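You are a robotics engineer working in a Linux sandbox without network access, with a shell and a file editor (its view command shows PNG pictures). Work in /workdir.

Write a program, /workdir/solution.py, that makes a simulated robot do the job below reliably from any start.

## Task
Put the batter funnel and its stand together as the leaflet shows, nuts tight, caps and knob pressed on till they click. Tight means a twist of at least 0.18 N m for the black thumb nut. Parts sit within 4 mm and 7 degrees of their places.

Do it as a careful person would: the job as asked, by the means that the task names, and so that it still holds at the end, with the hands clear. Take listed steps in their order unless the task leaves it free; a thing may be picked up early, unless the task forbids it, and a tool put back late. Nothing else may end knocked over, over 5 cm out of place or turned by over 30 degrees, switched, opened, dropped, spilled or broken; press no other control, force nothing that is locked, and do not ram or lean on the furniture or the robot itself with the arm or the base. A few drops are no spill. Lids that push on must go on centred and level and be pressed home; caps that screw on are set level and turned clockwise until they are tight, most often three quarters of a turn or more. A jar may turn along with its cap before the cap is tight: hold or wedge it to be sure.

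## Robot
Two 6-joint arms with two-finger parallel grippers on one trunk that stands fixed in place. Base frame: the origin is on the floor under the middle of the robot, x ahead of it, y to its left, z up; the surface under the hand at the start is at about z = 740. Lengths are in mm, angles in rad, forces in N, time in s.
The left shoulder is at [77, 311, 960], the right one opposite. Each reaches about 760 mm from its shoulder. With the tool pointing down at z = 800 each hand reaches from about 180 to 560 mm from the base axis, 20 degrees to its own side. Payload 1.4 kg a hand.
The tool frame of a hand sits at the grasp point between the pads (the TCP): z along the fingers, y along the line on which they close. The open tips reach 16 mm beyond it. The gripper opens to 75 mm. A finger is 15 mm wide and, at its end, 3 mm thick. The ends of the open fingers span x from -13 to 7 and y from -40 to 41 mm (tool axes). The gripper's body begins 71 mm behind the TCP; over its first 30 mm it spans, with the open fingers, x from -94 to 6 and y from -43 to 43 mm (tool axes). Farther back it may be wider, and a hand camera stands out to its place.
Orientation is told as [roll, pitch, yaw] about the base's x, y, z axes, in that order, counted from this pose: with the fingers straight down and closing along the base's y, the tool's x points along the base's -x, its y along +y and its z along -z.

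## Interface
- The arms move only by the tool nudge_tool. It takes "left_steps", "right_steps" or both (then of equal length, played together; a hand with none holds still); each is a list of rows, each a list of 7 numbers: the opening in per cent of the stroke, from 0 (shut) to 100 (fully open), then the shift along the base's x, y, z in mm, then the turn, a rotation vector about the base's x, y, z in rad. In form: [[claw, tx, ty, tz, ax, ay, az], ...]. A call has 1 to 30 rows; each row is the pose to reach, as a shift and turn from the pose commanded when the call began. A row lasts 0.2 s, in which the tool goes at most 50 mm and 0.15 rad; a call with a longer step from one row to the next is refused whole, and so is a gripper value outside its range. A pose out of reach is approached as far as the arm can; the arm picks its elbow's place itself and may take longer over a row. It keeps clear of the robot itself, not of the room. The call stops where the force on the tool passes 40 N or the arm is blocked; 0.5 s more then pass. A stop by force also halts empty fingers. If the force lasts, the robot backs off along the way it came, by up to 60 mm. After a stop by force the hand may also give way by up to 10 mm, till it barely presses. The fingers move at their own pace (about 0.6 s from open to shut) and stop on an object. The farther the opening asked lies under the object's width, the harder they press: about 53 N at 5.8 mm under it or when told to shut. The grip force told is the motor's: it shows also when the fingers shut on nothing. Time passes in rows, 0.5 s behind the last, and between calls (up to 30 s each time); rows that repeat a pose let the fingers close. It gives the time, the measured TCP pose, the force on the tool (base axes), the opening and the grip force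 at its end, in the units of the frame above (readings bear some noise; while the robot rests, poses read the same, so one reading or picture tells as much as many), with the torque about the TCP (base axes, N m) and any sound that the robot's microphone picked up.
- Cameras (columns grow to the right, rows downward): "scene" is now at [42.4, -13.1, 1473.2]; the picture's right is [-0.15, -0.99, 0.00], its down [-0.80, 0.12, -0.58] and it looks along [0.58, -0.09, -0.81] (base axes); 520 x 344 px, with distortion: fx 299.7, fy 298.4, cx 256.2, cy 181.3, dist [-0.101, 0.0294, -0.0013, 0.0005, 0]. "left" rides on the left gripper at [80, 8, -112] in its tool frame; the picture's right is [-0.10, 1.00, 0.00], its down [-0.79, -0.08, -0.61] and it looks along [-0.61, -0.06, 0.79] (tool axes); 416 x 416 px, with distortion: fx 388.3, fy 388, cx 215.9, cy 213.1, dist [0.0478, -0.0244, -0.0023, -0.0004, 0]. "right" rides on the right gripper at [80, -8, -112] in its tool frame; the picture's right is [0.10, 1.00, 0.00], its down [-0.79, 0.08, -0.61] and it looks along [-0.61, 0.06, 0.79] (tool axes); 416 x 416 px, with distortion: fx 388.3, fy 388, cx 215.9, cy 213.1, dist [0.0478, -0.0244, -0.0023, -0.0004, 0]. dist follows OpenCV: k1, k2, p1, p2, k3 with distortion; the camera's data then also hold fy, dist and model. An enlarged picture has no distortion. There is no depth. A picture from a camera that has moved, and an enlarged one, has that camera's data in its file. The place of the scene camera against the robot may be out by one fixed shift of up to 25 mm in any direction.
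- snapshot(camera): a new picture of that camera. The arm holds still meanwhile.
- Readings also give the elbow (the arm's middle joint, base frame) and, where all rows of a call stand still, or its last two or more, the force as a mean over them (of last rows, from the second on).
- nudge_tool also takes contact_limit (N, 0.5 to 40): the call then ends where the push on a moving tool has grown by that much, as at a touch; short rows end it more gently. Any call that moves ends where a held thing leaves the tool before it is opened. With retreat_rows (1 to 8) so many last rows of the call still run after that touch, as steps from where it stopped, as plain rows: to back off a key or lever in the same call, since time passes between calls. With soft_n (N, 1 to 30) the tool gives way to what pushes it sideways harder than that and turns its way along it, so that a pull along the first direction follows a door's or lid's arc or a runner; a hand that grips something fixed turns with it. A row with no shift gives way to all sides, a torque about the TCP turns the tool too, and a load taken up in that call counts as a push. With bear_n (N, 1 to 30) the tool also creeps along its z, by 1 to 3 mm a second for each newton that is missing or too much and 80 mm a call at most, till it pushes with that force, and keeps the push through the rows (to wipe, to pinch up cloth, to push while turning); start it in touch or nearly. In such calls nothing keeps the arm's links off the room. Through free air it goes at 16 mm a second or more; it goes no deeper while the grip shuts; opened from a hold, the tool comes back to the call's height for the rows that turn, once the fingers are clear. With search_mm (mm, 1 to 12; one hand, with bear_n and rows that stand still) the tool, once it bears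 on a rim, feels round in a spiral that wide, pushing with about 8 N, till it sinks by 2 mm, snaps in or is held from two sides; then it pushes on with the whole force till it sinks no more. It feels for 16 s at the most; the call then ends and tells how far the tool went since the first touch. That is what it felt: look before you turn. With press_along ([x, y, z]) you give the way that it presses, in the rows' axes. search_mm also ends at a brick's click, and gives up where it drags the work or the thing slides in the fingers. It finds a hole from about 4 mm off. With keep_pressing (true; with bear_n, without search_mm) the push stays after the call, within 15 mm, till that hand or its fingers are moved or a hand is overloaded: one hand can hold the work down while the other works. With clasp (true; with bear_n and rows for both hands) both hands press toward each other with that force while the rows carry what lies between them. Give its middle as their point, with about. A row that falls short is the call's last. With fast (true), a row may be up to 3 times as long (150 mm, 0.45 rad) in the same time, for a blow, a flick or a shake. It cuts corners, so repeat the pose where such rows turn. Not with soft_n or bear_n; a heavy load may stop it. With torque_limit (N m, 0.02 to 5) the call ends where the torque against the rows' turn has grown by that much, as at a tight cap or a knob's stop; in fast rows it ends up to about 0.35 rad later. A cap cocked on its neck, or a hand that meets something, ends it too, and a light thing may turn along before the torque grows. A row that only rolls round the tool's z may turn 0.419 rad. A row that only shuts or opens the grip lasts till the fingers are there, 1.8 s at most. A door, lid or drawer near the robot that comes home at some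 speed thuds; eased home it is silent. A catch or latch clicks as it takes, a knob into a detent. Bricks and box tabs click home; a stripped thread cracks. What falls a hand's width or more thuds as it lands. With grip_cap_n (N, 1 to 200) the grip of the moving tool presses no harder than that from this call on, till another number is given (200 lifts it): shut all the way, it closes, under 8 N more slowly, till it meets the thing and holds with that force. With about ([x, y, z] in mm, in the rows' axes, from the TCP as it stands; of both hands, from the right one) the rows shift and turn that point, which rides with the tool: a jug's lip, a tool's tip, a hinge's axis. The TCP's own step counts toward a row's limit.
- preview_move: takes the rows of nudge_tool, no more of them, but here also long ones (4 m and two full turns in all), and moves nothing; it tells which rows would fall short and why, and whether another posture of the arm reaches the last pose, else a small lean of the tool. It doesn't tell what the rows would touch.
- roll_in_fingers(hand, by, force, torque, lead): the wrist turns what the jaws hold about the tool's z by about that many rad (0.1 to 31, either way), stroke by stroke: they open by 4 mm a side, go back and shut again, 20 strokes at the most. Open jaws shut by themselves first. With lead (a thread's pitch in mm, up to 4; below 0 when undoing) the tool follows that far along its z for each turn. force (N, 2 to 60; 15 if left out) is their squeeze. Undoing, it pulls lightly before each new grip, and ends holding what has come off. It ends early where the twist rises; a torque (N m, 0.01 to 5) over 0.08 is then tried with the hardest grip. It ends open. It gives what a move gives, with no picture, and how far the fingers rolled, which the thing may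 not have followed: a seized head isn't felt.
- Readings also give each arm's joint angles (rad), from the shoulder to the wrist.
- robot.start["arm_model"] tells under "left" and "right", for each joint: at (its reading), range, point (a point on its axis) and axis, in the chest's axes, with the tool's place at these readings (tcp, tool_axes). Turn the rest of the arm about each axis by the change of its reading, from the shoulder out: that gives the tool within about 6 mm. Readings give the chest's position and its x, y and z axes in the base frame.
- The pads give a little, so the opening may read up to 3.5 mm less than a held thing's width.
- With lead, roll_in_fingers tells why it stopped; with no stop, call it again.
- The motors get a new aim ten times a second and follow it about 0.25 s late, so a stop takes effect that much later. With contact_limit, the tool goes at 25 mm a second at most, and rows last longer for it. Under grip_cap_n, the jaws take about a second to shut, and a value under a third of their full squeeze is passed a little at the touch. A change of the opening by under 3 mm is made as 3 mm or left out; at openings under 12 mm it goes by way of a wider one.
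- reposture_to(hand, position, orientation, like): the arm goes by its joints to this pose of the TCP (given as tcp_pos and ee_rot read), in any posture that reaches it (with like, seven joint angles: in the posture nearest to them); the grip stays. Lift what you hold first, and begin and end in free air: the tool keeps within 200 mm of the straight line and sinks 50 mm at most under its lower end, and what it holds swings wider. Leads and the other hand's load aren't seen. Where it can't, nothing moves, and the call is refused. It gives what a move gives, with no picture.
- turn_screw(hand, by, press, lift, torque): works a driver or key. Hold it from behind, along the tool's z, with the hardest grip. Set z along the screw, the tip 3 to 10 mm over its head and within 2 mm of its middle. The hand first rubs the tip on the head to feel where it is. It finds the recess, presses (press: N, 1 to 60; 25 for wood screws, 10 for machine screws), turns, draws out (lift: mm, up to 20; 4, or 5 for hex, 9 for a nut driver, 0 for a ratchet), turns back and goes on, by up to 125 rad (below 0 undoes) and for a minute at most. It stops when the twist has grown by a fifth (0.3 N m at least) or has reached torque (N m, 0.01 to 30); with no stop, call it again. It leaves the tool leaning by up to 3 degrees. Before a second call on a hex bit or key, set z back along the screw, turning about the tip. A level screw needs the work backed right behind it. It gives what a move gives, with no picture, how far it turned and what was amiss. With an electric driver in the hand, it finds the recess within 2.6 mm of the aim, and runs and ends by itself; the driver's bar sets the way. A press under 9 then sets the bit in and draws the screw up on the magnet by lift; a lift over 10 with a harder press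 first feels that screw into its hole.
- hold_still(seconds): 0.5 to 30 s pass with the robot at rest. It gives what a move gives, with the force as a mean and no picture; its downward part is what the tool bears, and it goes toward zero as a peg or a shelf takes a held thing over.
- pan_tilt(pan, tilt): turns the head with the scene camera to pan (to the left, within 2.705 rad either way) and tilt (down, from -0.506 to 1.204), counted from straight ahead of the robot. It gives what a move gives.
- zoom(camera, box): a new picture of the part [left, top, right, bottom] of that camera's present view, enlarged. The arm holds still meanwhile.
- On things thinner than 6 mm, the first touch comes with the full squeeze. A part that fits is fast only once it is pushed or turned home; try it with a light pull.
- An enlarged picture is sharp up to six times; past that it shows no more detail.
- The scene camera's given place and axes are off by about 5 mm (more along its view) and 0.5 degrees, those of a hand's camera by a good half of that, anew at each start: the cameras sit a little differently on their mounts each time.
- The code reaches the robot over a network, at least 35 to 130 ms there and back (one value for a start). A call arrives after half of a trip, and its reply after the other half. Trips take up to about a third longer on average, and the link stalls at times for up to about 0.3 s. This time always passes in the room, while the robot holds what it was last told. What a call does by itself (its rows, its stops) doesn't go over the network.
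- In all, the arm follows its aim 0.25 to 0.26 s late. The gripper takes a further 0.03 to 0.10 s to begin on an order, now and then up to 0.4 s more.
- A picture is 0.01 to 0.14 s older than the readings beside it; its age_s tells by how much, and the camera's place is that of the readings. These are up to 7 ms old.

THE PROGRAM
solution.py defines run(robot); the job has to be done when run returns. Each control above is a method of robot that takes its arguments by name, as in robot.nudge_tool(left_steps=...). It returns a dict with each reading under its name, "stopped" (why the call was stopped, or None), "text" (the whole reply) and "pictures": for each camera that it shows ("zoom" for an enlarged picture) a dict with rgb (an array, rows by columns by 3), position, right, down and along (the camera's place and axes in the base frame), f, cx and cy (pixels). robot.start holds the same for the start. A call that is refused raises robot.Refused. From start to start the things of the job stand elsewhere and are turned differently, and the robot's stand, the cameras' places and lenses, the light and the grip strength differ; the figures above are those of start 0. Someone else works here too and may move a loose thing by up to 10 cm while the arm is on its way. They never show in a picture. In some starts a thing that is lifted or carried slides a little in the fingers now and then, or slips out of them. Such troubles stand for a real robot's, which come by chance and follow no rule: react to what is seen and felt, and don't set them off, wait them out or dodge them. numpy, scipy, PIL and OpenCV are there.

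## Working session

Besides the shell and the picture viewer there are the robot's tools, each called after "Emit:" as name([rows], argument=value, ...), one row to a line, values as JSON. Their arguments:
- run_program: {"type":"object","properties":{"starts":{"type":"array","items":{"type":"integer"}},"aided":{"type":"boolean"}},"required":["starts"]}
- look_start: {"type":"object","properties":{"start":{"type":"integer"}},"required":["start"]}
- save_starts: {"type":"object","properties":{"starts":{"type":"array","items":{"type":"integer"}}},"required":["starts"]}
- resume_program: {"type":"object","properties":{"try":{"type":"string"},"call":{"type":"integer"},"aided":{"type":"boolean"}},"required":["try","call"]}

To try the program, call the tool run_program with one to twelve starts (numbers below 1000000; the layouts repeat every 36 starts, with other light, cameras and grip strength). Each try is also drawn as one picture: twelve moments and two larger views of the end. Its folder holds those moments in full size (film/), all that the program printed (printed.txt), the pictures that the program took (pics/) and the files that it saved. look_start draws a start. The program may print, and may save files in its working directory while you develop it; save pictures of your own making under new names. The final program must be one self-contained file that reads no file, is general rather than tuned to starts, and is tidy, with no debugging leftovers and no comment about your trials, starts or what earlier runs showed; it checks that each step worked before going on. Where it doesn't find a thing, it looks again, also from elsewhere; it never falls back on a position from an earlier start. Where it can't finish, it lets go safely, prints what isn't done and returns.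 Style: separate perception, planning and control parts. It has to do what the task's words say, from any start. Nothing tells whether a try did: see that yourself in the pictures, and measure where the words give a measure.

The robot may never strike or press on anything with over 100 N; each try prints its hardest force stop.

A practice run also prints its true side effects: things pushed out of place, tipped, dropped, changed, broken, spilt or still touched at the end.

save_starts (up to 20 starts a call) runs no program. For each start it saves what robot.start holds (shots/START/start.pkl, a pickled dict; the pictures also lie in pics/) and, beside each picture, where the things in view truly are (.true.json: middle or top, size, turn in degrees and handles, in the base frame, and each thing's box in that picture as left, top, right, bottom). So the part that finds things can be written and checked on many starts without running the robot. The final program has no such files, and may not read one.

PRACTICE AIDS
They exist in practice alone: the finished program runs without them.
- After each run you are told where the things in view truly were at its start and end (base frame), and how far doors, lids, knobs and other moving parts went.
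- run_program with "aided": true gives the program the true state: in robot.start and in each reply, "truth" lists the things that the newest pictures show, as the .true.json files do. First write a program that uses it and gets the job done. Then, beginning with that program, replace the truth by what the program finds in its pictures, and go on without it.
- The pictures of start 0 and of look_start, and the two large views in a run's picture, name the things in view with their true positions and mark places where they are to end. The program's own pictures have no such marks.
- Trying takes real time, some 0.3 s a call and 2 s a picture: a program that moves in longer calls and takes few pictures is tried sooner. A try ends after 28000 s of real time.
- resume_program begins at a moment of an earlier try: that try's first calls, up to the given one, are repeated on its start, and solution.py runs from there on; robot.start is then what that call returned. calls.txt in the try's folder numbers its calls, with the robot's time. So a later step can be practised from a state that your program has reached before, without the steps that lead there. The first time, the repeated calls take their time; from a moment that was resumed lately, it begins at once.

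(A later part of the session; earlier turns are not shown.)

```bash
cd /workdir && cat src/c_kinematics.py src/d_belief.py
```

```text
# ======================================================================================
# Model of an arm: yaw, shoulder, elbow, wrist pitch, wrist lean, roll
# ======================================================================================

SHOULDER_OUT, UPPER_ARM, FOREARM, WRIST_DROP = 20.0, 264.0, (245.0, 60.0), 74.0
WRIST_TO_TCP = np.array([-44.0, 0.0, -166.3])
FINGERS_DOWN = np.diag([-1.0, 1.0, -1.0])
JOINT_LOW = np.array([-2.0, -1.535, 0.42, -1.535, -1.535, -2.059])
JOINT_HIGH = np.array([2.0, 2.059, 3.054, 1.535, 1.535, 2.059])


def chain(q):
    """The tool's pose, and a point and the axis of each joint, for one set of joint angles or a stack of them.

    They are told about the point where the yaw axis is at the shoulder's height.
    """
    yaw = turning(EZ, q[..., 0])
    upper = yaw @ turning(EY, q[..., 1])
    lower = upper @ turning(EY, q[..., 2])
    pitched = lower @ turning(EY, q[..., 3] - np.pi)
    hand = pitched @ turning(EX, q[..., 4]) @ turning(EZ, q[..., 5])
    shoulder = SHOULDER_OUT * yaw[..., 0]
    elbow = shoulder + UPPER_ARM * upper[..., 2]
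    wrist = elbow + FOREARM[0] * lower[..., 2] - FOREARM[1] * lower[..., 0]
    knuckle = wrist - WRIST_DROP * pitched[..., 2]
    points = np.stack([0 * shoulder, shoulder, elbow, wrist, knuckle, knuckle], -2)
    axes = np.stack([yaw[..., 2], yaw[..., 1], yaw[..., 1], yaw[..., 1], pitched[..., 0], hand[..., 2]], -2)
    return pose(hand @ FINGERS_DOWN, knuckle + hand @ WRIST_TO_TCP), points, axes


def solve_joints(T, clip=False):
    """The joint angles for one tool pose or a stack of them; unless clipped, not a number where out of reach."""
    hand = T[..., :3, :3] @ FINGERS_DOWN
    knuckle = T[..., :3, 3] - hand @ WRIST_TO_TCP
    yaw = np.arctan2(knuckle[..., 1], knuckle[..., 0])
    c, s = np.cos(yaw)[..., None], np.sin(yaw)[..., None]
    out, across = c * hand[..., 0, :] + s * hand[..., 1, :], c * hand[..., 1, :] - s * hand[..., 0, :]
    pitch = np.arctan2(out[..., 2], hand[..., 2, 2])
    r = np.hypot(knuckle[..., 0], knuckle[..., 1]) + WRIST_DROP * np.sin(pitch) - SHOULDER_OUT
    z = knuckle[..., 2] + WRIST_DROP * np.cos(pitch)
    forearm = np.hypot(*FOREARM)
    cosine = (r * r + z * z - UPPER_ARM ** 2 - forearm ** 2) / (2 * UPPER_ARM * forearm)
    bend = np.arccos(np.where(np.abs(cosine) <= 1, cosine, np.sign(cosine) if clip else np.nan))
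    shoulder = np.arctan2(r, z) - np.arctan2(forearm * np.sin(bend), UPPER_ARM + forearm * np.cos(bend))
    elbow = bend + np.arctan2(FOREARM[1], FOREARM[0])
    return np.stack([yaw, shoulder, elbow, pitch + np.pi - shoulder - elbow,
                     -np.arcsin(np.clip(across[..., 2], -1, 1)), np.arctan2(across[..., 0], across[..., 1])], -1)


def travel(a, b):
    """The length of the tool's way between two sets of joint angles at its fastest, 1 rad counting as 335 mm."""
    T = chain(np.linspace(a, b, 7))[0]
    turns = np.arccos(np.clip(((T[1:, :3, :3] * T[:-1, :3, :3]).sum((1, 2)) - 1) / 2, -1, 1))
    return 6 * max(np.linalg.norm(np.diff(T[:, :3, 3], axis=0), axis=1).max(), 335 * turns.max())


def joint_room(q):
    """How far the nearest joint is from its limit; below zero where the pose can't be had."""
    return np.nan_to_num(np.minimum(q - JOINT_LOW, JOINT_HIGH - q).min(-1), nan=-1.0)


def jacobian(q, at):
    """The shift of a point (told in the tool's frame) and the tool's turn for a turn of each joint."""
    T, points, axes = chain(q)
    return np.c_[np.cross(axes, apply(T, at) - points), axes].T


def weight_torques(q):
    """What the arm's own weight asks of each joint (N m)."""
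    T, points, axes = chain(q)
    masses = [(1.2, points[1:3].mean(0), 1), (1.0, points[2:4].mean(0), 2), (0.45, points[3], 2),
              (0.4, points[4], 3), (0.7, apply(T, [-40, 0, -90]), 5)]
    total = np.zeros(6)
    for mass, centre, last in masses:
        arm = centre - points[:last + 1]
        total[:last + 1] += mass * 9.81e-3 * (arm[:, 0] * axes[:last + 1, 1] - arm[:, 1] * axes[:last + 1, 0])
    return total


def tool_axes(heading, pitch):
    """The tool's axes with the fingers closing level and leaning by pitch toward the heading."""
    return turning(EZ, heading) @ turning(-EY, pitch) @ FINGERS_DOWN
# ======================================================================================
# Perception: what is believed about arms, cameras and parts (one Kalman filter)
# ======================================================================================


class Belief:
    """The estimates of all quantities that pictures can correct, with their joint covariance."""

    def __init__(self):
        self.P = np.zeros((0, 0))
        self.members = []

    def enlist(self, member, covariance):
        start = len(self.P)
        self.P = np.pad(self.P, (0, len(covariance)))
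        self.P[start:, start:] = covariance
        self.members.append(member)
        return slice(start, len(self.P))

    def save(self):
        return [m.value for m in self.members]

    def restore(self, saved, change=None):
        for member, value in zip(self.members, saved):
            member.value = value if change is None else member.changed(value, change[member.at])

    def redefine(self, at, rows, noise):
        """Make the errors at this place a linear function of all present errors, plus noise."""
        cross = rows @ self.P
        own = cross @ rows.T + noise
        self.P[at, :], self.P[:, at] = cross, cross.T
        self.P[at, at] = own


class Frame:
    """A pose relative to a parent frame (or the world), corrected by a twist in its own axes."""

    def __init__(self, belief, value, covariance, parent=None):
        self.belief, self.value, self.parent = belief, value, parent
        self.at = belief.enlist(self, covariance)

    @staticmethod
    def changed(value, twist):
        return value @ small_pose(twist)

    @property
    def T(self):
        return self.value if self.parent is None else self.parent.T @ self.value

    def sensitivity(self):
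        """The frame's twist in the world for each error of the belief."""
        M = np.zeros((6, len(self.belief.P))) if self.parent is None else self.parent.sensitivity()
        M[:, self.at] += adjoint(self.T)
        return M

    def relative_to(self, other):
        """The twist of this frame against another, in its own axes, for each error of the belief."""
        M = self.sensitivity() if other is None else self.sensitivity() - other.sensitivity()
        return adjoint(inverse(self.T)) @ M

    def doubt(self, other, point=(0, 0, 0)):
        """The covariance of a point of this frame against another frame, in the world's axes."""
        Z = self.T[:3, :3] @ np.c_[np.eye(3), -skew(point)] @ self.relative_to(other)
        return Z @ self.belief.P @ Z.T

    def hand_over(self, parent, noise):
        """From now on the frame rides with another parent."""
        T = self.T
        self.belief.redefine(self.at, self.relative_to(parent), noise)
        self.parent, self.value = parent, T if parent is None else inverse(parent.T) @ T

    def reset(self, T, covariance, parent=None):
        self.belief.redefine(self.at, np.zeros((6, len(self.belief.P))), covariance)
        self.parent, self.value = parent, T if parent is None else inverse(parent.T) @ T

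    def loosen(self, noise):
        self.belief.P[self.at, self.at] += noise


class Body(Frame):
    def __init__(self, belief, shape, value, covariance, parent=None):
        super().__init__(belief, value, covariance, parent)
        self.shape = shape


class Solid:
    """A shape that pictures don't correct: it rides with a frame or stands in the world."""

    def __init__(self, shape, frame=None, at=np.eye(4)):
        self.shape, self.frame, self.at = shape, frame, at

    @property
    def T(self):
        return self.at if self.frame is None else self.frame.T


class ArmErrors:
    """Where the tool truly is for given motor angles.

    The errors are a shift and a tilt of the arm's foot, the joints' offsets, their give under the arm's
    weight, and a small rest that is renewed as the arm travels.
    """

    SHIFT, TILT, OFFSET, SAG, REST = slice(0, 3), slice(3, 6), slice(6, 12), slice(12, 18), slice(18, 24)
    REST_SPREAD = spread(0.5, 0.0015)

    def __init__(self, belief, base, foot, q):
        self.belief, self.base, self.foot, self.q = belief, base, foot, q
        self.value = np.zeros(24)
        sigma = np.r_[[12.0] * 3, [0.002] * 3, 0.012, 0.015, 0.02, 0.06, 0.04, 0.05,
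                      0, 0.002, 0.002, 0.01, 0.01, 0, np.sqrt(np.diag(self.REST_SPREAD))]
        self.at = belief.enlist(self, np.diag(sigma ** 2))
        self._memo = (None, None, None, None)

    @staticmethod
    def changed(value, change):
        return value + change

    def root(self):
        return self.base.T @ pose(rot(self.value[self.TILT]), self.foot + self.value[self.SHIFT])

    def _bend(self, q):
        return self.value[self.OFFSET] + self.value[self.SAG] * weight_torques(q)

    def pose_at(self, q):
        return self.root() @ chain(q + self._bend(q))[0] @ small_pose(self.value[self.REST])

    def joints_for(self, T):
        """The motor angles that truly bring the tool to the pose T."""
        true = solve_joints(inverse(self.root()) @ T @ inverse(small_pose(self.value[self.REST])))
        if np.isnan(true).any():
            return true
        return true - self._bend(true - self._bend(true))

    def rough_joints_for(self, poses):
        """As joints_for, but for a stack of poses and with the sag as it is now."""
        return solve_joints(inverse(self.root()) @ poses) - self._bend(self.q)

    def rough_chain(self, q):
        """The chain in the world for a stack of motor angles, with the sag as it is now."""
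        root = self.root()
        T, points, axes = chain(q + self._bend(self.q))
        return root @ T, apply(root, points), axes @ root[:3, :3].T

    @property
    def T(self):
        key = (self.value, self.q, self.base.value)
        if any(a is not b for a, b in zip(key, self._memo)):
            self._memo = (*key, self.pose_at(self.q))
        return self._memo[3]

    def sensitivity(self):
        root = self.root()
        _, points, axes = chain(self.q + self._bend(self.q))
        joints = adjoint(root) @ np.c_[np.cross(points, axes), axes].T
        M = self.base.sensitivity()
        M[:, self.at] = np.c_[adjoint(root), joints, joints * weight_torques(self.q), adjoint(self.T)]
        return M

    def read(self, q):
        """Take new motor angles; the farther the arm has gone, the less is known of the rest."""
        self.forget(np.exp(-np.linalg.norm(q - self.q) / 0.8))
        self.q = q

    def forget(self, keep, scale=1.0):
        at = slice(self.at.start + self.REST.start, self.at.stop)
        rows = np.zeros((6, len(self.belief.P)))
        rows[:, at] = keep * np.eye(6)
        self.belief.redefine(at, rows, (1 - keep ** 2) * scale ** 2 * self.REST_SPREAD)
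        self.value = np.r_[self.value[:self.REST.start], keep * self.value[self.REST]]
```

```bash
cd /workdir && cat src/g_scene.py
```

```text
# ======================================================================================
# Perception: the board and the parts on it
# ======================================================================================


def zoom_box(view, points, margin, least=70):
    """The part of a camera's view, of the view's own proportions, that shows these points with a margin (mm)."""
    points = np.atleast_2d(points)
    u = view.project(points)
    span = np.ptp(u, axis=0) + 2 * margin * view.scale_at(points.mean(0))
    size = view.size * np.clip((span / view.size).max(), least / view.size[0], 1)
    corner = np.clip((u.min(0) + u.max(0) - size) / 2, 0, view.size - size)
    return None if size[0] > 0.85 * view.size[0] else np.r_[corner, corner + size]


class Part(Body):
    """One part of the job: missing, loose, held or fitted."""

    def __init__(self, belief, kind):
        super().__init__(belief, kind.shape, np.eye(4), FIXED)
        self.kind, self.state, self.tried = kind, "missing", []

    @property
    def middle(self):
        return apply(self.T, self.shape.middle)

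    @property
    def corners(self):
        return apply(self.T, self.shape.corners)

    def play(self, shift, turn, axes=np.eye(3), about=None):
        """The covariance of shifts and turns along these world axes, about a point of the part (else its middle)."""
        A = adjoint(pose(self.T[:3, :3].T @ axes, self.shape.middle if about is None else about))
        if self.kind.turns == 0:
            A[5] = 0
        return A @ spread(shift, turn) @ A.T

    def slip(self, hand, slack):
        """The covariance of a slide and a turn between a hand's pads."""
        return slack ** 2 * self.play([1.5, 0.3, 1.5], [0.012, 0.05, 0.012], hand.T[:3, :3], apply(inverse(self.value), PAD))

    def failed_grips(self, grips):
        """For each grip, how many like it have missed this part."""
        return sum(np.abs(grips.T - T).max((1, 2)) < 0.3 for T in self.tried)

    def lay(self, T, shift, turn):
        """Believe that the part lies loose about here. On its side it may have rolled."""
        self.reset(T, FIXED)
        self.loosen(self.play(shift, turn) + self.play(0.0, [0, 0, 0.3 * np.hypot(*T[:2, 2])], T[:3, :3]))
        self.state = "loose"


class Scene:
    """Everything on the table, as far as it is known."""

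    def __init__(self, rig):
        belief = rig.belief
        self.rig = rig
        self.plate = Body(belief, PLATE, pose(p=PLATE_Z * EZ), FIXED)
        self.board = Body(belief, BOARD, np.eye(4), spread([1.0, 1.0, 0.5], [0.0005, 0.0005, 0.002]))
        self.holders = Body(belief, HOLDERS, np.eye(4), spread([0.7, 0.7, 0.2], 0.0005), self.board)
        self.table, self.platform = Solid(TABLE), Solid(PLATFORM, rig.base)
        self.floors = [self.board, self.table, self.platform]
        self.furniture = [self.holders, Solid(LEAFLET), Solid(TOWEL)]
        self.parts = [Part(belief, KINDS[place.kind]) for place in PLACES]
        self.fitted = {"plate": self.plate}
        self.hints, self.refuted = [], []

    def known(self, but=None):
        return [p for p in self.parts if p.state != "missing" and p is not but]

    def loose(self, kind):
        return [p for p in self.parts if p.state == "loose" and p.kind is kind]

    def obstacles(self, but=None):
        return [*self.floors, self.plate, *self.furniture, *(p for p in self.known(but) if p.state != "held")]

    def blockers(self):
        return [self.board, self.plate, self.holders, self.platform, *self.known(), *self.rig.arms()]

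    def coverings(self):
        return [self.platform, Solid(SOCKETS_AND_PEGS, self.plate), *self.furniture, *self.known(), *self.rig.arms()]

    def clutter(self):
        """The layer over the table in which unknown things may lie."""
        return Solid(TALL_CLUTTER if any(p.kind.large and p.state == "missing" for p in self.parts) else LOW_CLUTTER)

    def target(self, place, part=None):
        """The pose of a place; with a part, the one of its kind that lies nearest to the part's pose."""
        carrier = self.fitted[place.carrier].T
        T = pose((carrier if KINDS[place.kind].turns else self.plate.T)[:3, :3], apply(carrier, place.at))
        if place.guides == LEGS:
            off = np.array([apply(inverse(T) @ self.fitted[name].T, 150 * EZ)[:2] for name in LEGS]) - SOCKETS
            turn = np.mean([x * dy - y * dx for (x, y), (dx, dy) in zip(SOCKETS, off - off.mean(0))]) / 76 ** 2
            T = T @ pose(turning(EZ, turn), [*off.mean(0), 0])
        return T if part is None else part.kind.aligned(T, part.T)

    def error(self, part, place):
        """How far the part's tip is from its place along x, y and z, and by what angle the part is turned from it."""
        T = self.target(place, part)
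        return np.r_[apply(part.T, place.tip) - apply(T, place.tip), np.linalg.norm(rotvec(part.T[:3, :3] @ T[:3, :3].T))]

    def install(self, part, place):
        if place.finish != "rest":
            part.reset(self.target(place, part), spread(0.5, 0.01), self.fitted[place.carrier])
        part.state, self.fitted[place.name] = "fitted", part

    def sway(self, place, amount):
        """Allow for the play of the fitted parts that a place depends on."""
        for other in PLACES:
            if other.name in (place.carrier, *place.guides) or other.name == "carrier ring" and other.name in self.fitted:
                part = self.fitted[other.name]
                part.loosen(amount ** 2 * part.play(*other.sway, about=other.tip))
        self.plate.loosen(amount ** 2 * spread([0.3, 0.3, 0], [0, 0, 0.002]))

    def floor_at(self, X):
        """The height of the plate, board or table under these points."""
        local = apply(inverse(self.plate.T), X)[..., :2]
        on_plate = ((local > PLATE.low[:2]) & (local < PLATE.high[:2])).all(-1)
        on_board = (np.abs(np.asarray(X)[..., :2]) < BOARD_HALF).all(-1)
        return np.where(on_plate, PLATE_Z, np.where(on_board, BOARD_Z, TABLE_Z))

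    def has_room(self, part, T):
        """Whether a part in this pose would stay out of the board, the plate and the other parts."""
        skin = apply(T, part.shape.skin)
        near = [p for p in self.known(part) if np.linalg.norm(p.middle - skin.mean(0)) < (p.kind.size + part.kind.size) * 0.7]
        sunk = self.floor_at(skin + 2 * np.sign(skin)) - skin[:, 2] > 3
        return sunk.mean() < 0.06 and all((p.shape.distance(apply(inverse(p.T), skin)) < 0.5).mean() < 0.2 for p in near)

    def look(self, eye, bodies, points=None, margin=15.0, jolt=None):
        """Take a picture with a hand's camera or the head's, enlarged round the points, and fit the bodies to it.

        If the first body fits badly, it may have had a jolt: a twist with this covariance.
        """
        picture = eye.picture(None if points is None else zoom_box(eye.view(), points, margin))
        fit, belief = match(picture, bodies, self.blockers()), self.rig.belief
        if jolt is not None and fit.score_of(bodies[0]) < 0.7:
            before = belief.P.copy()
            bodies[0].loosen(jolt)
            wider = match(picture, bodies, self.blockers())
            if wider.score_of(bodies[0]) > max(fit.score_of(bodies[0]) + 0.1, 0.45):
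                trace('jolt', fit.score_of(bodies[0]), wider.score_of(bodies[0]))  #DEV
                fit = wider
            else:
                belief.P = before
        trace('look', picture, bodies, self.blockers(), fit)  #DEV
        return fit

    def examine(self, eye, parts, point, reach, guesses=()):
        """The best guess, from an enlarged picture, of how one of these missing parts lies near a point."""
        radius = 0.6 * max(part.kind.size for part in parts) + reach + 4
        picture = eye.picture(zoom_box(eye.view(), point, radius))
        canvas = Canvas(self, picture, eye.cast, parts[0].kind, point, radius)
        rated = [search.rate(guess, canvas) for search in [Search(self, eye, picture, part) for part in parts]
                 for guess in [*guesses, *(search.guesses(point, reach) if reach else [])]]
        trace('identify', picture, rated, canvas)  #DEV
        return max(rated, key=lambda guess: guess.merit, default=Guess(pose(p=point), 0, 0))

    def inspect(self, eye, part):
        """Find out from close by how a loose part lies. Returns whether it is there at all."""
        kind, point = part.kind, part.middle
        believed = Guess(part.T, (3, 3, 2.5), (0.03, 0.03, 0.05) if kind.large else (0.06, 0.06, 0.1), 1.04)
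        part.state = "missing"
        if not self.examine(eye, [part], point, 0 if kind.large else 13, [believed]).adopt():
            self.refuted.append((kind, point))
        return part.state == "loose"

    def in_holder(self, eye, part):
        """Look for a missing part in its holders."""
        for home in part.kind.homes:
            poses = [pose(R, apply(self.holders.T, home)) for R in part.kind.orientations(0, 0.4)[:8]]
            guesses = [Guess(T, (1.5, 1.5, 0.8), (0.02, 0.02, 0.15)) for T in poses if self.has_room(part, T)]
            if guesses and part.state == "missing":
                self.examine(eye, [part], apply(poses[0], part.shape.middle), 0, guesses).adopt()

    def missing(self, kind):
        return next((p for p in self.parts if p.kind is kind and p.state == "missing"), None)

    def rivals(self, kind):
        """One missing part of this kind, and of each other kind that could be taken for it."""
        kinds = [k for k in KINDS.values() if k.colour == kind.colour and 0.7 < k.size / kind.size < 1.4]
        return list(filter(None, map(self.missing, [kind] if kind.large else kinds)))

    def try_spots(self, eye, kind, spots):
        """Examine the likeliest of these weighted spots for missing parts of a kind, and take the best guesses."""
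        tried, guesses = [], []
        for _, spot in sorted(spots, key=lambda pair: -pair[0]):
            wanted = sum(p.kind is kind and p.state == "missing" for p in self.parts)
            enough = sum(g.sure and g.search.kind is kind for g in guesses) >= wanted and len(tried) > wanted
            if not enough and len(tried) < (4 if kind.large else 12) and all(
                    np.linalg.norm(spot - other) > min(kind.size / 2, 40) for other in tried):
                tried.append(spot)
                guesses.append(self.examine(eye, self.rivals(kind), spot, 14 if kind.colour == "steel" else 0.3 * kind.size + 3))
        for guess, spot in sorted(zip(guesses, tried), key=lambda pair: -pair[0].merit):
            refuted = eye is self.rig and any(k is kind and np.linalg.norm(spot - at) < 20 for k, at in self.refuted)
            if refuted or not guess.adopt():
                self.hints.append((guess.merit, kind, spot))

    def scan(self, eye, boxes):
        """Look for the missing parts, the most striking first, in these parts of a camera's view."""
        pictures = [eye.picture(box) for box in boxes]
        for kind in sorted(KINDS.values(), key=lambda kind: (not kind.large, COLOURS.index(kind.colour), -kind.size)):
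            for rest in kind.rests if kind.colour == "steel" else [None]:
                if self.missing(kind):
                    searches = [Search(self, eye, picture, self.missing(kind)) for picture in pictures]
                    self.try_spots(eye, kind, sum((s.outlines(rest) if rest else s.patches() for s in searches), []))

    def recheck(self, parts):
        """With the head's camera, check that the plate and these loose parts lie where they did."""
        self.look(self.rig, [self.plate, self.board], apply(self.plate.T, PLATE.corners), 40, spread([25, 25, 0], [0, 0, 0.1])).accept()
        for part in parts:
            part.hand_over(None, part.play([1.0, 1.0, 0.2], [0.004, 0.004, 0.02]))
            fit = self.look(self.rig, [part], part.corners)
            if fit.length > 1.5 * part.kind.size and not fit.accept(0.4):
                part.state = "missing"

    def survey(self):
        """With the head's camera, check the loose parts and look for the missing ones."""
        rig, view = self.rig, self.rig.view()
        self.hints = []
        self.recheck([p for p in self.parts if p.state == "loose"])
        for part in self.parts:
            if part.state == "missing":
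                self.in_holder(rig, part)
        middles = [(x, y, BOARD_Z) for x in (-125, 30, 185) for y in np.linspace(-470, 470, 5)]
        if any(part.state == "missing" for part in self.parts):
            self.scan(rig, [zoom_box(view, middle, 100) for middle in middles])
```

```bash
cd /workdir && cat src/h_planning.py
```

```text
# ======================================================================================
# Planning: free room, routes, grips and regrips
# ======================================================================================

SPARE_OPENING = 14.0
PITCH_STEP = np.radians(10)


def clearance(centres, radii, bodies, far=30.0):
    """For each set of balls in a stack, the smallest gap to any of the bodies (at most far)."""
    flat, radii = centres.reshape(-1, 3), np.tile(radii, len(centres))
    gaps = np.full(len(flat), far)
    low, high = flat.min(0) - radii.max() - far, flat.max(0) + radii.max() + far
    for body in bodies:
        T, shape = body.T, body.shape
        corners = apply(T, shape.corners)
        if (corners.max(0) > low).all() and (corners.min(0) < high).all():
            local = apply(inverse(T), flat)
            outside = np.maximum(np.abs(local - shape.middle) - (shape.high - shape.middle), 0)
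            near = np.flatnonzero(np.sqrt((outside * outside).sum(1)) - radii < gaps)
            if len(near):
                gaps[near] = np.minimum(gaps[near], shape.distance(local[near]) - radii[near])
    return gaps.reshape(len(centres), -1).min(1)


def arm_balls(arm, q, balls):
    """Centres and radii of the balls that ride with the tool and of those round the links, for a stack of angles."""
    T, points, axes = arm.rough_chain(q)
    shoulder, elbow, wrist, knuckle = np.moveaxis(points[:, 1:5], 1, 0)
    links = [knuckle + 62 * axes[:, 4], (knuckle + wrist) / 2, *np.linspace(wrist, elbow, 6), (shoulder + elbow) / 2]
    return (np.concatenate([apply(T, balls[:, :3]), np.stack(links, 1)], 1),
            np.r_[balls[:, 3], np.full(len(links), 44.0)])


def gaps_between(centres, radii, other_centres, other_radii):
    """For each set of balls in a stack, the smallest gap to one other set of balls."""
    gaps = cdist(centres.reshape(-1, 3), other_centres) - other_radii
    return (gaps.min(1).reshape(len(centres), -1) - radii).min(1)


class Room:
    """What one arm, with these balls riding on its tool, has to keep clear of."""

    def __init__(self, arm, balls, bodies, other=None):
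        self.arm, self.balls, self.bodies, self.other = arm, balls, bodies, other

    def gaps(self, q):
        centres, radii = arm_balls(self.arm, np.asarray(q), self.balls)
        gaps = clearance(centres, radii, self.bodies)
        return gaps if self.other is None else np.minimum(gaps, gaps_between(centres, radii, *self.other) - 10)

    def route(self, goal, margin=20.0):
        """The corners of a free way in joint space from where the arm is to the goal, or None."""
        ends = np.array([self.arm.q, goal])
        end_gaps, end_tools = self.gaps(ends), self.arm.rough_chain(ends)[0]

        def free(q):
            away = cdist(self.arm.rough_chain(q)[0][:, :3, 3], end_tools[:, :3, 3])
            return self.gaps(q) > np.minimum((end_gaps - 1.5 + 0.2 * away).min(1), margin)

        def passable(a, b):
            q = np.linspace(a, b, int(travel(a, b) / 12) + 2)
            return free(q[2::5] if len(q) > 10 else q).all() and free(q).all()

        if passable(*ends):
            return [goal]
        rng = np.random.default_rng(0)
        inward = unit((self.arm.root()[:3, 3] - end_tools[:, :3, 3]) * [1, 1, 0])
        raised = [self.arm.rough_joints_for(moved(end_tools, up * EZ + back * inward))
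                  for up in (0, 35, 80, 140, 200) for back in (0, 60, 140) if up or back]
        mixed = ends[0] + rng.uniform(-0.1, 1.1, (160, 1)) * (ends[1] - ends[0])
        nodes = np.vstack(raised + [mixed + rng.normal([0, -0.3, 0, 0, 0, 0], 0.3, mixed.shape)])
        nodes = nodes[joint_room(nodes) > 0.05]
        nodes = np.vstack([ends, nodes[free(nodes)]])
        scaled = nodes * [450, 450, 350, 335, 335, 250]
        lengths = cdist(scaled, scaled) + 80
        lengths[0, 1] = lengths[1, 0] = np.inf
        known = set()
        for _ in range(250):
            before = dijkstra(lengths, indices=0, return_predecessors=True)[1]
            path = [1]
            while path[-1] > 0:
                path.append(before[path[-1]])
            if path[-1] < 0:
                break
            for a, b in zip(path, path[1:]):
                if (a, b) not in known and not passable(nodes[a], nodes[b]):
                    lengths[a, b] = lengths[b, a] = np.inf
                    break
                known.add((a, b))
            else:
                return list(nodes[path[-2::-1]])
        return None


def strain(q, least_room):
    """A cost for postures near the joints' limits and with a stretched elbow."""
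    room = joint_room(q)
    cost = 2 * np.maximum(0.9 - q[..., 2], 0) + 3 * np.maximum(0.3 - room, 0) + 0.15 * (q[..., 4:] ** 2).sum(-1)
    return np.where(room > least_room, cost, np.inf)


def way_out(T):
    """The tool's poses on leaving a part that it held at T: up first, then back to where the camera sees it."""
    back = -T[..., :3, 2]
    return np.array([moved(T, up * EZ + away * back) for up, away in ((0, 0), (10, 0), (20, 0), (20, 20), (20, 42))])


@dataclass
class Grips:
    """Poses of the tool in a part's frame. Those that differ in pitch alone follow each other in rows."""

    T: np.ndarray
    pitch: np.ndarray
    cost: np.ndarray
    width: float
    row: int


@lru_cache(None)
def grips_for(kind):
    pitches = np.arange(-17, 19) * PITCH_STEP if kind.turns == 0 else np.arange(-3, 10) * PITCH_STEP
    poses, cost = [], []
    for (point, heading, width), out in itertools.product(kind.holds, (-6, -3, 0, 3)):
        R = tool_axes(heading, pitches)
        poses.append(pose(R, point - R @ (PAD + out * EZ)))
        cost += [0.012 * (out + 6) ** 2] * len(pitches)
    poses, balls = np.concatenate(poses), hand_balls(round(width + SPARE_OPENING))
    fits = clearance(apply(poses, balls[:, :3]), balls[:, 3], [Solid(kind.shape)]) > 1.5
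    return Grips(poses, np.resize(pitches, len(poses)), np.where(fits, cost, np.inf), width, len(pitches))


def grips_like(kind, T, leeway):
    """The grip T, and what it would be if the part were turned between the pads by up to the leeway."""
    turns = np.linspace(-leeway, leeway, 7) if leeway > 0.05 else np.zeros(1)
    poses = T @ pose(p=PAD) @ pose(turning(EY, turns)) @ pose(p=-PAD)
    return Grips(poses, 0 * turns, 5 * np.abs(turns), kind.holds[0][2], len(turns))


class Reach:
    """What each grip costs one arm on a part in a given pose. Collisions are checked in full only on demand.

    Plans are made with full caution, so that the moves, checked with less, still find room.
    """

    def __init__(self, arm, kind, grips, T, lift, floors, bodies, extra, caution):
        self.arm, self.part_pose = arm, T
        self.least_room, self.least_gap = 0.1 * caution, 3 * caution - 1.5
        self.room = Room(arm, hand_balls(round(min(grips.width + SPARE_OPENING, FULL_OPENING))), bodies)
        self.tools = (T @ kind.symmetries) @ grips.T[:, None]
        self.cost = np.full(self.tools.shape[:2], np.inf)
        self.cost[:] = (grips.cost + extra)[:, None]
        self.cost[self.tools[..., 2, 2] > 0.3] = np.inf
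        for rise in (0, lift):
            left = np.isfinite(self.cost)
            self.cost[left] += strain(arm.rough_joints_for(moved(self.tools[left], rise * EZ)), self.least_room) / 2
        left = np.isfinite(self.cost)
        if left.any():
            balls = self.room.balls[ConvexHull(self.room.balls[:, :3]).vertices]
            low = clearance(apply(self.tools[left], balls[:, :3]), balls[:, 3], floors, far=2.0) < self.least_gap
            self.cost[left] += np.where(low, np.inf, 0)
        self.checked = np.zeros(len(self.cost), bool)

    @property
    def least(self):
        return self.cost.min(1)

    def check(self, grip):
        self.checked[grip] = True
        turns = np.flatnonzero(np.isfinite(self.cost[grip]))
        if len(turns) == 0:
            return
        q = self.arm.rough_joints_for(way_out(self.tools[grip, turns]))
        gaps = np.where(joint_room(q) > self.least_room / 2, self.room.gaps(np.nan_to_num(q).reshape(-1, 6)).reshape(len(q), -1), -9)
        tight = 0.25 * np.maximum(4 - gaps[0], 0) + 0.15 * np.maximum(10 - gaps[2:].min(0), 0)
        self.cost[grip, turns] += np.where(gaps.min(0) > self.least_gap, tight, np.inf)

    def is_free(self, grip, turn):
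        self.check(grip)
        return np.isfinite(self.cost[grip, turn])

    def tool(self, grip):
        return self.tools[grip, self.cost[grip].argmin()]

    def arc(self, grip):
        """The longest run of the grip's free tool poses round the part, clockwise, that the joints can follow."""
        if not self.checked[grip]:
            self.check(grip)
        free = np.isfinite(self.cost[grip])
        q = self.arm.rough_joints_for(self.tools[grip])
        joined = free & np.roll(free, 1) & (np.abs(q - np.roll(q, 1, 0)).max(1) < 0.6)
        runs = [[k, *(j - 1 for j in itertools.takewhile(joined.__getitem__, range(k, k - 16, -1)))]
                for k in np.flatnonzero(free)]
        return self.tools[grip, max(runs, key=len, default=[])]

    def best(self):
        """The tool's pose for the cheapest grip that is free, or None."""
        while np.isfinite(self.least.min()):
            grip = self.least.argmin()
            if self.checked[grip]:
                return self.tool(grip)
            self.check(grip)
        return None


@dataclass
class Stop:
    """A pose on a part's way to its place, with each hand's reach there."""

    reaches: list
    T: np.ndarray
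    leeway: float = 0.0

    def taking(self):
        return np.concatenate([reach.least for reach in self.reaches])

    def leaving(self, row):
        """For each grip: the cost of letting the part go here, and the grip whose tool pose serves for it."""
        costs, steps = self.taking(), int(self.leeway / PITCH_STEP)
        index, shifts = np.arange(len(costs)), np.arange(-steps, steps + 1)[:, None]
        near = index - index % row + (index + shifts) % row
        options = costs[near] + 5 * PITCH_STEP * np.abs(shifts)
        return options.min(0), near[options.argmin(0), index]


def cheapest_way(start, stopovers, goal, row):
    """The cost and the first move (hand's number, tool's pose, next stop) of the best way through up to two stopovers."""
    stops = [start, *stopovers, goal]
    takes, leaves = [s.taking() for s in stops], [s.leaving(row) for s in stops]
    count = len(takes[0]) // len(start.reaches)
    moves = np.array([(take + [cost for cost, _ in leaves]).min(1) for take in takes]) + 6.0
    for _ in range(400):
        total = moves[0, :, None] + moves + moves[:, -1]
        np.fill_diagonal(total, moves[0] + moves[:, -1])
        total[[0, -1]] = total[:, [0, -1]] = np.inf
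        total[-1, -1] = moves[0, -1]
        if not np.isfinite(total.min()):
            break
        path = list(dict.fromkeys([0, *np.unravel_index(total.argmin(), total.shape), len(stops) - 1]))
        grips = [(takes[a] + leaves[b][0]).argmin() for a, b in zip(path, path[1:])]
        used = [use for a, b, g in zip(path, path[1:], grips) for use in ((a, g), (b, leaves[b][1][g]))]
        unchecked = [(i, g) for i, g in dict.fromkeys(used) if not stops[i].reaches[g // count].checked[g % count]]
        if not unchecked:
            hand = grips[0] // count
            return total.min(), hand, start.reaches[hand].tool(grips[0] % count), stops[path[1]]
        for i, g in unchecked:
            stops[i].reaches[g // count].check(g % count)
            takes[i], leaves[i] = stops[i].taking(), stops[i].leaving(row)
            moves[i] = (takes[i] + [cost for cost, _ in leaves]).min(1) + 6.0
            moves[:, i] = (takes + leaves[i][0]).min(1) + 6.0
    return np.inf, None, None, None


def resting_places(scene, part):
    """Poses, each with its leeway, in which a part may be set down on the board: two roomy spots on either side."""
    kind = part.kind
    spots = np.array([(x, y, BOARD_Z + 30) for x in (-100, -50, 0, 50, 100) for y in np.arange(-380, 381, 40.0)])
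    things = [body for body in scene.obstacles(part) if body not in scene.floors]
    room = clearance(spots[:, None] - [0, 0, 22], np.zeros(1), things, far=150.0) - kind.size / 2
    room = np.minimum(room, (BOARD_HALF - np.abs(spots[:, :2])).min(1) - kind.size / 2 + 15)
    worth = np.minimum(room, 50) - 0.06 * np.linalg.norm(apply(inverse(scene.rig.base.T), spots)[:, :2] - [400, 0], axis=1)
    rests = []
    for side in (1, -1):
        left = (spots[:, 1] * side > 0) & (room > 8)
        for _ in range(2):
            if left.any():
                spot = spots[np.where(left, worth, -np.inf).argmax()]
                left &= np.linalg.norm(spots - spot, axis=1) > 110
                rests += [(kind.centred(R, [*spot[:2], BOARD_Z + kind.half_height(R)]), rest.leeway)
                          for rest in kind.rests if rest.leeway for R in kind.orientations(rest.tilt, 0.8)]
    return rests


def camera_poses(arm, mount, focus, distances, pitches):
    """Tool poses that aim the hand's camera at a point, a little beyond the fingertips, and their joint angles."""
    heading, pitch, distance = (a.ravel() for a in np.meshgrid(np.arange(20) * np.pi / 10, pitches, distances))
    R = tool_axes(heading, pitch)
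    tools = pose(R, focus - R @ unit([-0.48, 0, 0.88]) * distance[:, None] - R @ mount[:3, 3])
    q = arm.rough_joints_for(tools)
    return tools[joint_room(q) > 0.12], q[joint_room(q) > 0.12]


def steep_views(hand, room, focus, bodies):
    """Joint angles, each with its worth, at which a hand's camera looks down on the floor round a point."""
    tools, q = camera_poses(hand.tool, hand.camera.value, focus, (280, 350, 430), (-0.6, -0.3, 0.0, 0.3))
    eyes = apply(tools, hand.camera.value[:3, 3])
    floor = focus + [(x, y, 3) for x in (-15, 15) for y in (-70, 0, 70)]
    return [(unit(eye - focus)[2] * unhidden(floor, eye, bodies).mean() - np.linalg.norm(eye - focus) / 2000, angles)
            for eye, angles, gap in zip(eyes, q, room.gaps(q) if len(q) else []) if gap > 22]


def side_views(hand, room, first_eye, focus, bodies, blockers):
    """Joint angles, the best first, at which a hand's camera adds most to another eye's view of bodies at a point."""
    tools, q = camera_poses(hand.tool, hand.camera.value, focus, (235, 290, 360, 450), (-0.1, 0.2, 0.5, 0.8))
    if len(q) == 0:
        return []
    eyes = apply(tools, hand.camera.value[:3, 3])
    rays, distance = unit(focus - eyes), np.linalg.norm(focus - eyes, axis=1)
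    worth = (1 - (rays @ unit(focus - first_eye)) ** 2) / np.sqrt(distance) * np.exp(-0.1 * np.abs(q - hand.tool.q).max(1))
    worth *= room.gaps(q) > 22
    blockers, ranked = [b for b in blockers if b is not hand and b not in hand.limbs], []
    for k in [k for k in np.argsort(-worth)[:45] if worth[k] > 0]:
        shares = []
        for body in bodies:
            rows = body.shape.edges(apply(inverse(body.T), eyes[k]), 3.0)
            X = apply(body.T, rows[:, :3] + 0.25 * rows[:, 6:9])
            X = X[np.linalg.norm(X - focus, axis=1) < 22 + bodies[0].shape.high[1]]
            shares.append(unhidden(X[::len(X) // 150 + 1], eyes[k], blockers).mean() if len(X) else 1)
        ranked.append((worth[k] * min(shares), k))
    return [q[k] for value, k in sorted(ranked, reverse=True) if value > 0]
```

```bash
cd /workdir && cat src/i_control.py
```

```text
# ======================================================================================
# Control: the robot, its hands and cameras
# ======================================================================================

ARM_FOOT = {"left": np.array([60.0, 300.0, 0.0]), "right": np.array([60.0, -300.0, 0.0])}
JOINT_FRICTION = np.array([5.0, 16.0, 10.0, 8.5, 6.0, 7.5]) / 1000
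JOINT_STIFFNESS = np.array([80.0, 80.0, 80.0, 10.0, 10.0, 10.0])


class Trouble(Exception):
    """A move or a step went otherwise than planned."""


def camera_pose(data):
    U, _, V = np.linalg.svd(np.array([data["right"], data["down"], data["along"]]).T)
    return pose(U @ V, data["position"])


def eased(length, top=46.0):
    """The shares of a way that rows reach which start and end slowly."""
    for count in itertools.count(1):
        k = np.arange(count)
        steps = np.minimum(np.minimum(14 + 16 * k, 7 + 13 * k[::-1]), top)
        if steps.sum() >= length:
            return np.cumsum(steps) / steps.sum()


class Hand:
    """One arm with its gripper and camera. Its moves are told as true poses of the tool in the world.

    The joints are springs with friction: each one trails its aim by its friction, on the side it came from.
    """

    def __init__(self, rig, side):
        self.rig, self.side = rig, side
        self.foot = ARM_FOOT[side] + rig.reply["chest position"]
        self.tool = ArmErrors(rig.belief, rig.base, self.foot, self.joints_read())
        self.lens = rig.reply["pictures"][side]
        self.cast = colour_cast(self.lens["rgb"])
        self.mounts = [inverse(self.pose_read()) @ camera_pose(self.lens)]
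        self.camera = Frame(rig.belief, self.mounts[0], spread(3.0, 0.005), self.tool)
        self.aim = self.tool.q
        self.friction = JOINT_FRICTION
        self.opening = FULL_OPENING
        self.load = None
        self.limbs = [Solid(limb_shape(length)) for length in (UPPER_ARM, round(np.hypot(*FOREARM)), WRIST_DROP)]

    def pose_read(self):
        reply = self.rig.reply
        return pose(Rotation.from_euler("xyz", reply[self.side + "_ee_rot"]).as_matrix() @ FINGERS_DOWN,
                    reply[self.side + "_tcp_pos"])

    def joints_read(self):
        return solve_joints(moved(self.pose_read(), -self.foot), clip=True)

    @property
    def T(self):
        return self.tool.T

    @property
    def width(self):
        return self.rig.reply[self.side + "_grip_width"]

    @property
    def shape(self):
        return hand_shape(round(self.width))

    @property
    def torque(self):
        return self.rig.reply[self.side + "_ft_torque"]

    def grips(self, width):
        """Whether the fingers have stopped on something about this wide."""
        return max(width - 5, 1.2) < self.width < width + 5

    def solids(self):
        """The hand and the arm's links as they hide things from the cameras."""
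        joints = self.tool.rough_chain(self.tool.q)[1][1:5]
        for limb, start, end in zip(self.limbs, joints, joints[1:]):
            limb.at = pose(swing(EZ, end - start), start)
        return [self, *self.limbs]

    def balls(self):
        """Balls that cover the hand and what it holds."""
        balls = hand_balls(round(self.width))
        if self.load is None:
            return balls
        skin = apply(self.load.value, self.load.shape.skin[::len(self.load.shape.skin) // 180 + 1])
        return np.vstack([balls, np.c_[skin, np.ones(len(skin))]])

    def view(self):
        return Lens(self.lens, self.camera)

    def picture(self, box=None):
        data = self.rig.photograph(self.side, box)
        seen = camera_pose(data)
        if len(self.mounts) < 12:
            self.mounts.append(inverse(self.pose_read()) @ seen)
        mount = pose(Rotation.from_matrix([m[:3, :3] for m in self.mounts]).mean().as_matrix(),
                     np.mean(self.mounts, 0)[:3, 3])
        self.tool.read(solve_joints(moved(seen @ inverse(mount), -self.foot), clip=True))
        return Picture(data, self.camera)

    def play(self, aims, **options):
        """Send the motors through these aims, a row for each, or more where they lie far apart."""
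        rows, last = [], self.aim
        for q in aims:
            if not joint_room(q) > -0.03:
                raise Trouble("a pose is out of reach")
            rows += list(np.linspace(last, q, int(travel(last, q) / 48) + 2)[1:])
            last = q
        for first in range(0, len(rows), 30):
            start, batch = chain(self.aim)[0], np.array(rows[first:first + 30])
            steps = [[self.opening / FULL_OPENING * 100, *(T[:3, 3] - start[:3, 3]),
                      *rotvec(T[:3, :3] @ start[:3, :3].T)] for T in chain(batch)[0]]
            reply = self.rig.call("nudge_tool", **{self.side + "_steps": np.array(steps).tolist()}, **options)
            self.aim = self.tool.q if reply["stopped"] else batch[-1]
            if reply["stopped"]:
                raise Trouble(reply["stopped"])

    def follow(self, path, free=True, **options):
        """Go through these motor angles, leading each joint by its friction. Free moves tell what the lead is."""
        q0, lead = self.tool.q, self.aim - self.tool.q
        aims, way, last, turned_at = [], np.zeros(6), q0, q0
        for q in path:
            going = np.abs(q - last) > 0.0008
            turned_at = np.where(going & (np.sign(q - last) != way), last, turned_at)
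            way, last = np.where(going, np.sign(q - last), way), np.where(going, q, last)
            aims.append(np.clip(q + np.where(way != 0, way * self.friction, lead), JOINT_LOW - 0.02, JOINT_HIGH + 0.02))
        self.play(aims, **options)
        trace('follow', self.side, free, q0, lead, way, path[-1], self.aim, self.tool.q, len(path))  #DEV
        if free:
            q = self.tool.q
            turned_back = (way * lead < -0.8 * self.friction) & (np.abs(q - q0).max() < 0.15)
            self.friction = np.clip(self.friction - 0.15 * turned_back * way * (q - path[-1]),
                                    0.4 * JOINT_FRICTION, 2 * JOINT_FRICTION)
            self.aim = q + np.where(way * (q - turned_at) > 0.003, way * self.friction,
                                    np.clip(self.aim - q, -self.friction, self.friction))

    def travel_through(self, corners):
        path, last = [], self.tool.q
        for q in corners:
            path += list(last + eased(travel(last, q))[:, None] * (q - last))
            last = q
        self.follow(path)

    def slide(self, poses, step=14.0, free=True):
        """Go in straight lines through these poses."""
        path, last = [], self.T
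        for T in poses:
            length = max(np.linalg.norm(T[:3, 3] - last[:3, 3]), 200 * np.linalg.norm(rotvec(T[:3, :3] @ last[:3, :3].T)))
            path += [self.tool.joints_for(between(last, T, share))
                     for share in np.linspace(0, 1, int(length / step) + 2)[1:]]
            last = T
        self.follow(path, free)

    def offset(self, goal, point):
        """The shift of a point of the tool and the tool's turn that lead to the goal."""
        return np.r_[apply(goal, point) - apply(self.T, point), rotvec(goal[:3, :3] @ self.T[:3, :3].T)]

    def nudge(self, goal, point, weights, free=True):
        """One small step toward the goal, made by those joints that will carry it out most surely."""
        q, lead = self.tool.q, self.aim - self.tool.q
        root = np.kron(np.eye(2), self.tool.root()[:3, :3])
        J, wanted = weights[:, None] * (root @ jacobian(q, point)), weights * self.offset(goal, point)
        best = (np.inf, None)
        for used in itertools.product((0, 1), repeat=6):
            step = np.linalg.solve((J * used).T @ (J * used) + 25 * np.eye(6), (J * used).T @ wanted)
            doubt = (0.0007 + 0.13 * np.abs(np.sign(step) * self.friction - lead)) * used
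            cost = ((J @ step - wanted) ** 2).sum() + ((J * doubt) ** 2).sum()
            if cost < best[0]:
                best = (cost, step)
        self.follow([q + best[1]], free)

    def steer(self, goal, point, lever, tolerance, tries=5):
        """Bring a point of the tool to where the goal has it; a turn counts as a shift at the lever's length."""
        weights = np.array([1, 1, 0.4, lever, lever, lever])
        for _ in range(tries):
            if np.linalg.norm(weights * self.offset(goal, point)) < tolerance:
                break
            self.nudge(goal, point, weights)
        trace('steer', self.side, self.offset(goal, point) * [1, 1, 1, 1e3, 1e3, 1e3], _)  #DEV

    def give_for(self, force, point, torque=(0, 0, 0)):
        """How far the aims must lie beyond the joints for the tool to press with a force (N) and a torque (N m)."""
        R = self.tool.root()[:3, :3]
        return jacobian(self.tool.q, point).T @ np.r_[force @ R / 1000, torque @ R] / JOINT_STIFFNESS

    def press(self, force, point, rows=4):
        """Press with a point of the tool, rising to this force."""
        give = self.give_for(force, point)
        self.play([self.tool.q + share * give for share in [*np.linspace(0, 1, rows + 1)[1:], 1]])

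    def relax(self):
        self.play([self.tool.q])

    def open(self, width):
        self.opening = min(width, FULL_OPENING)
        self.play([self.aim])

    def shut(self, squeeze):
        self.opening = 0.0
        self.play([self.aim], grip_cap_n=squeeze if squeeze < 50 else 200)


class Rig:
    """The robot: its latest readings, the belief about it, its head and hands."""

    def __init__(self, robot):
        self.robot, self.reply = robot, robot.start
        self.belief = Belief()
        self.base = Frame(self.belief, np.eye(4), np.zeros((6, 6)))
        self.head = Frame(self.belief, np.eye(4), np.zeros((6, 6)), self.base)
        self.lens = robot.start["pictures"]["scene"]
        self.cast = colour_cast(self.lens["rgb"])
        self.sounds = ""
        self.hands = [Hand(self, side) for side in ARM_FOOT]

    def other(self, hand):
        return self.hands[hand is self.hands[0]]

    def arms(self):
        return [solid for hand in self.hands for solid in hand.solids()]

    def call(self, name, **arguments):
        try:
            self.reply = getattr(self.robot, name)(**arguments)
        except self.robot.Refused as refusal:
            raise Trouble(f"the robot refused: {refusal}") from refusal
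        self.sounds += "".join(line for line in self.reply["text"].splitlines() if line.startswith("heard"))
        for hand in self.hands:
            hand.tool.read(hand.joints_read())
        return self.reply

    def photograph(self, camera, box=None):
        if box is None:
            return self.robot.snapshot(camera=camera)["pictures"][camera]
        return self.robot.zoom(camera=camera, box=[int(v) for v in box])["pictures"]["zoom"]

    def turn_head(self, pan, tilt):
        self.call("pan_tilt", pan=float(pan), tilt=float(tilt))
        data = self.photograph("scene")
        self.head.reset(self.base.T @ camera_pose(data), spread(14.0, 0.01), self.base)
        return Picture(data, self.head)

    def view(self):
        return Lens(self.lens, self.head)

    def picture(self, box=None):
        return Picture(self.photograph("scene", box), self.head)
```

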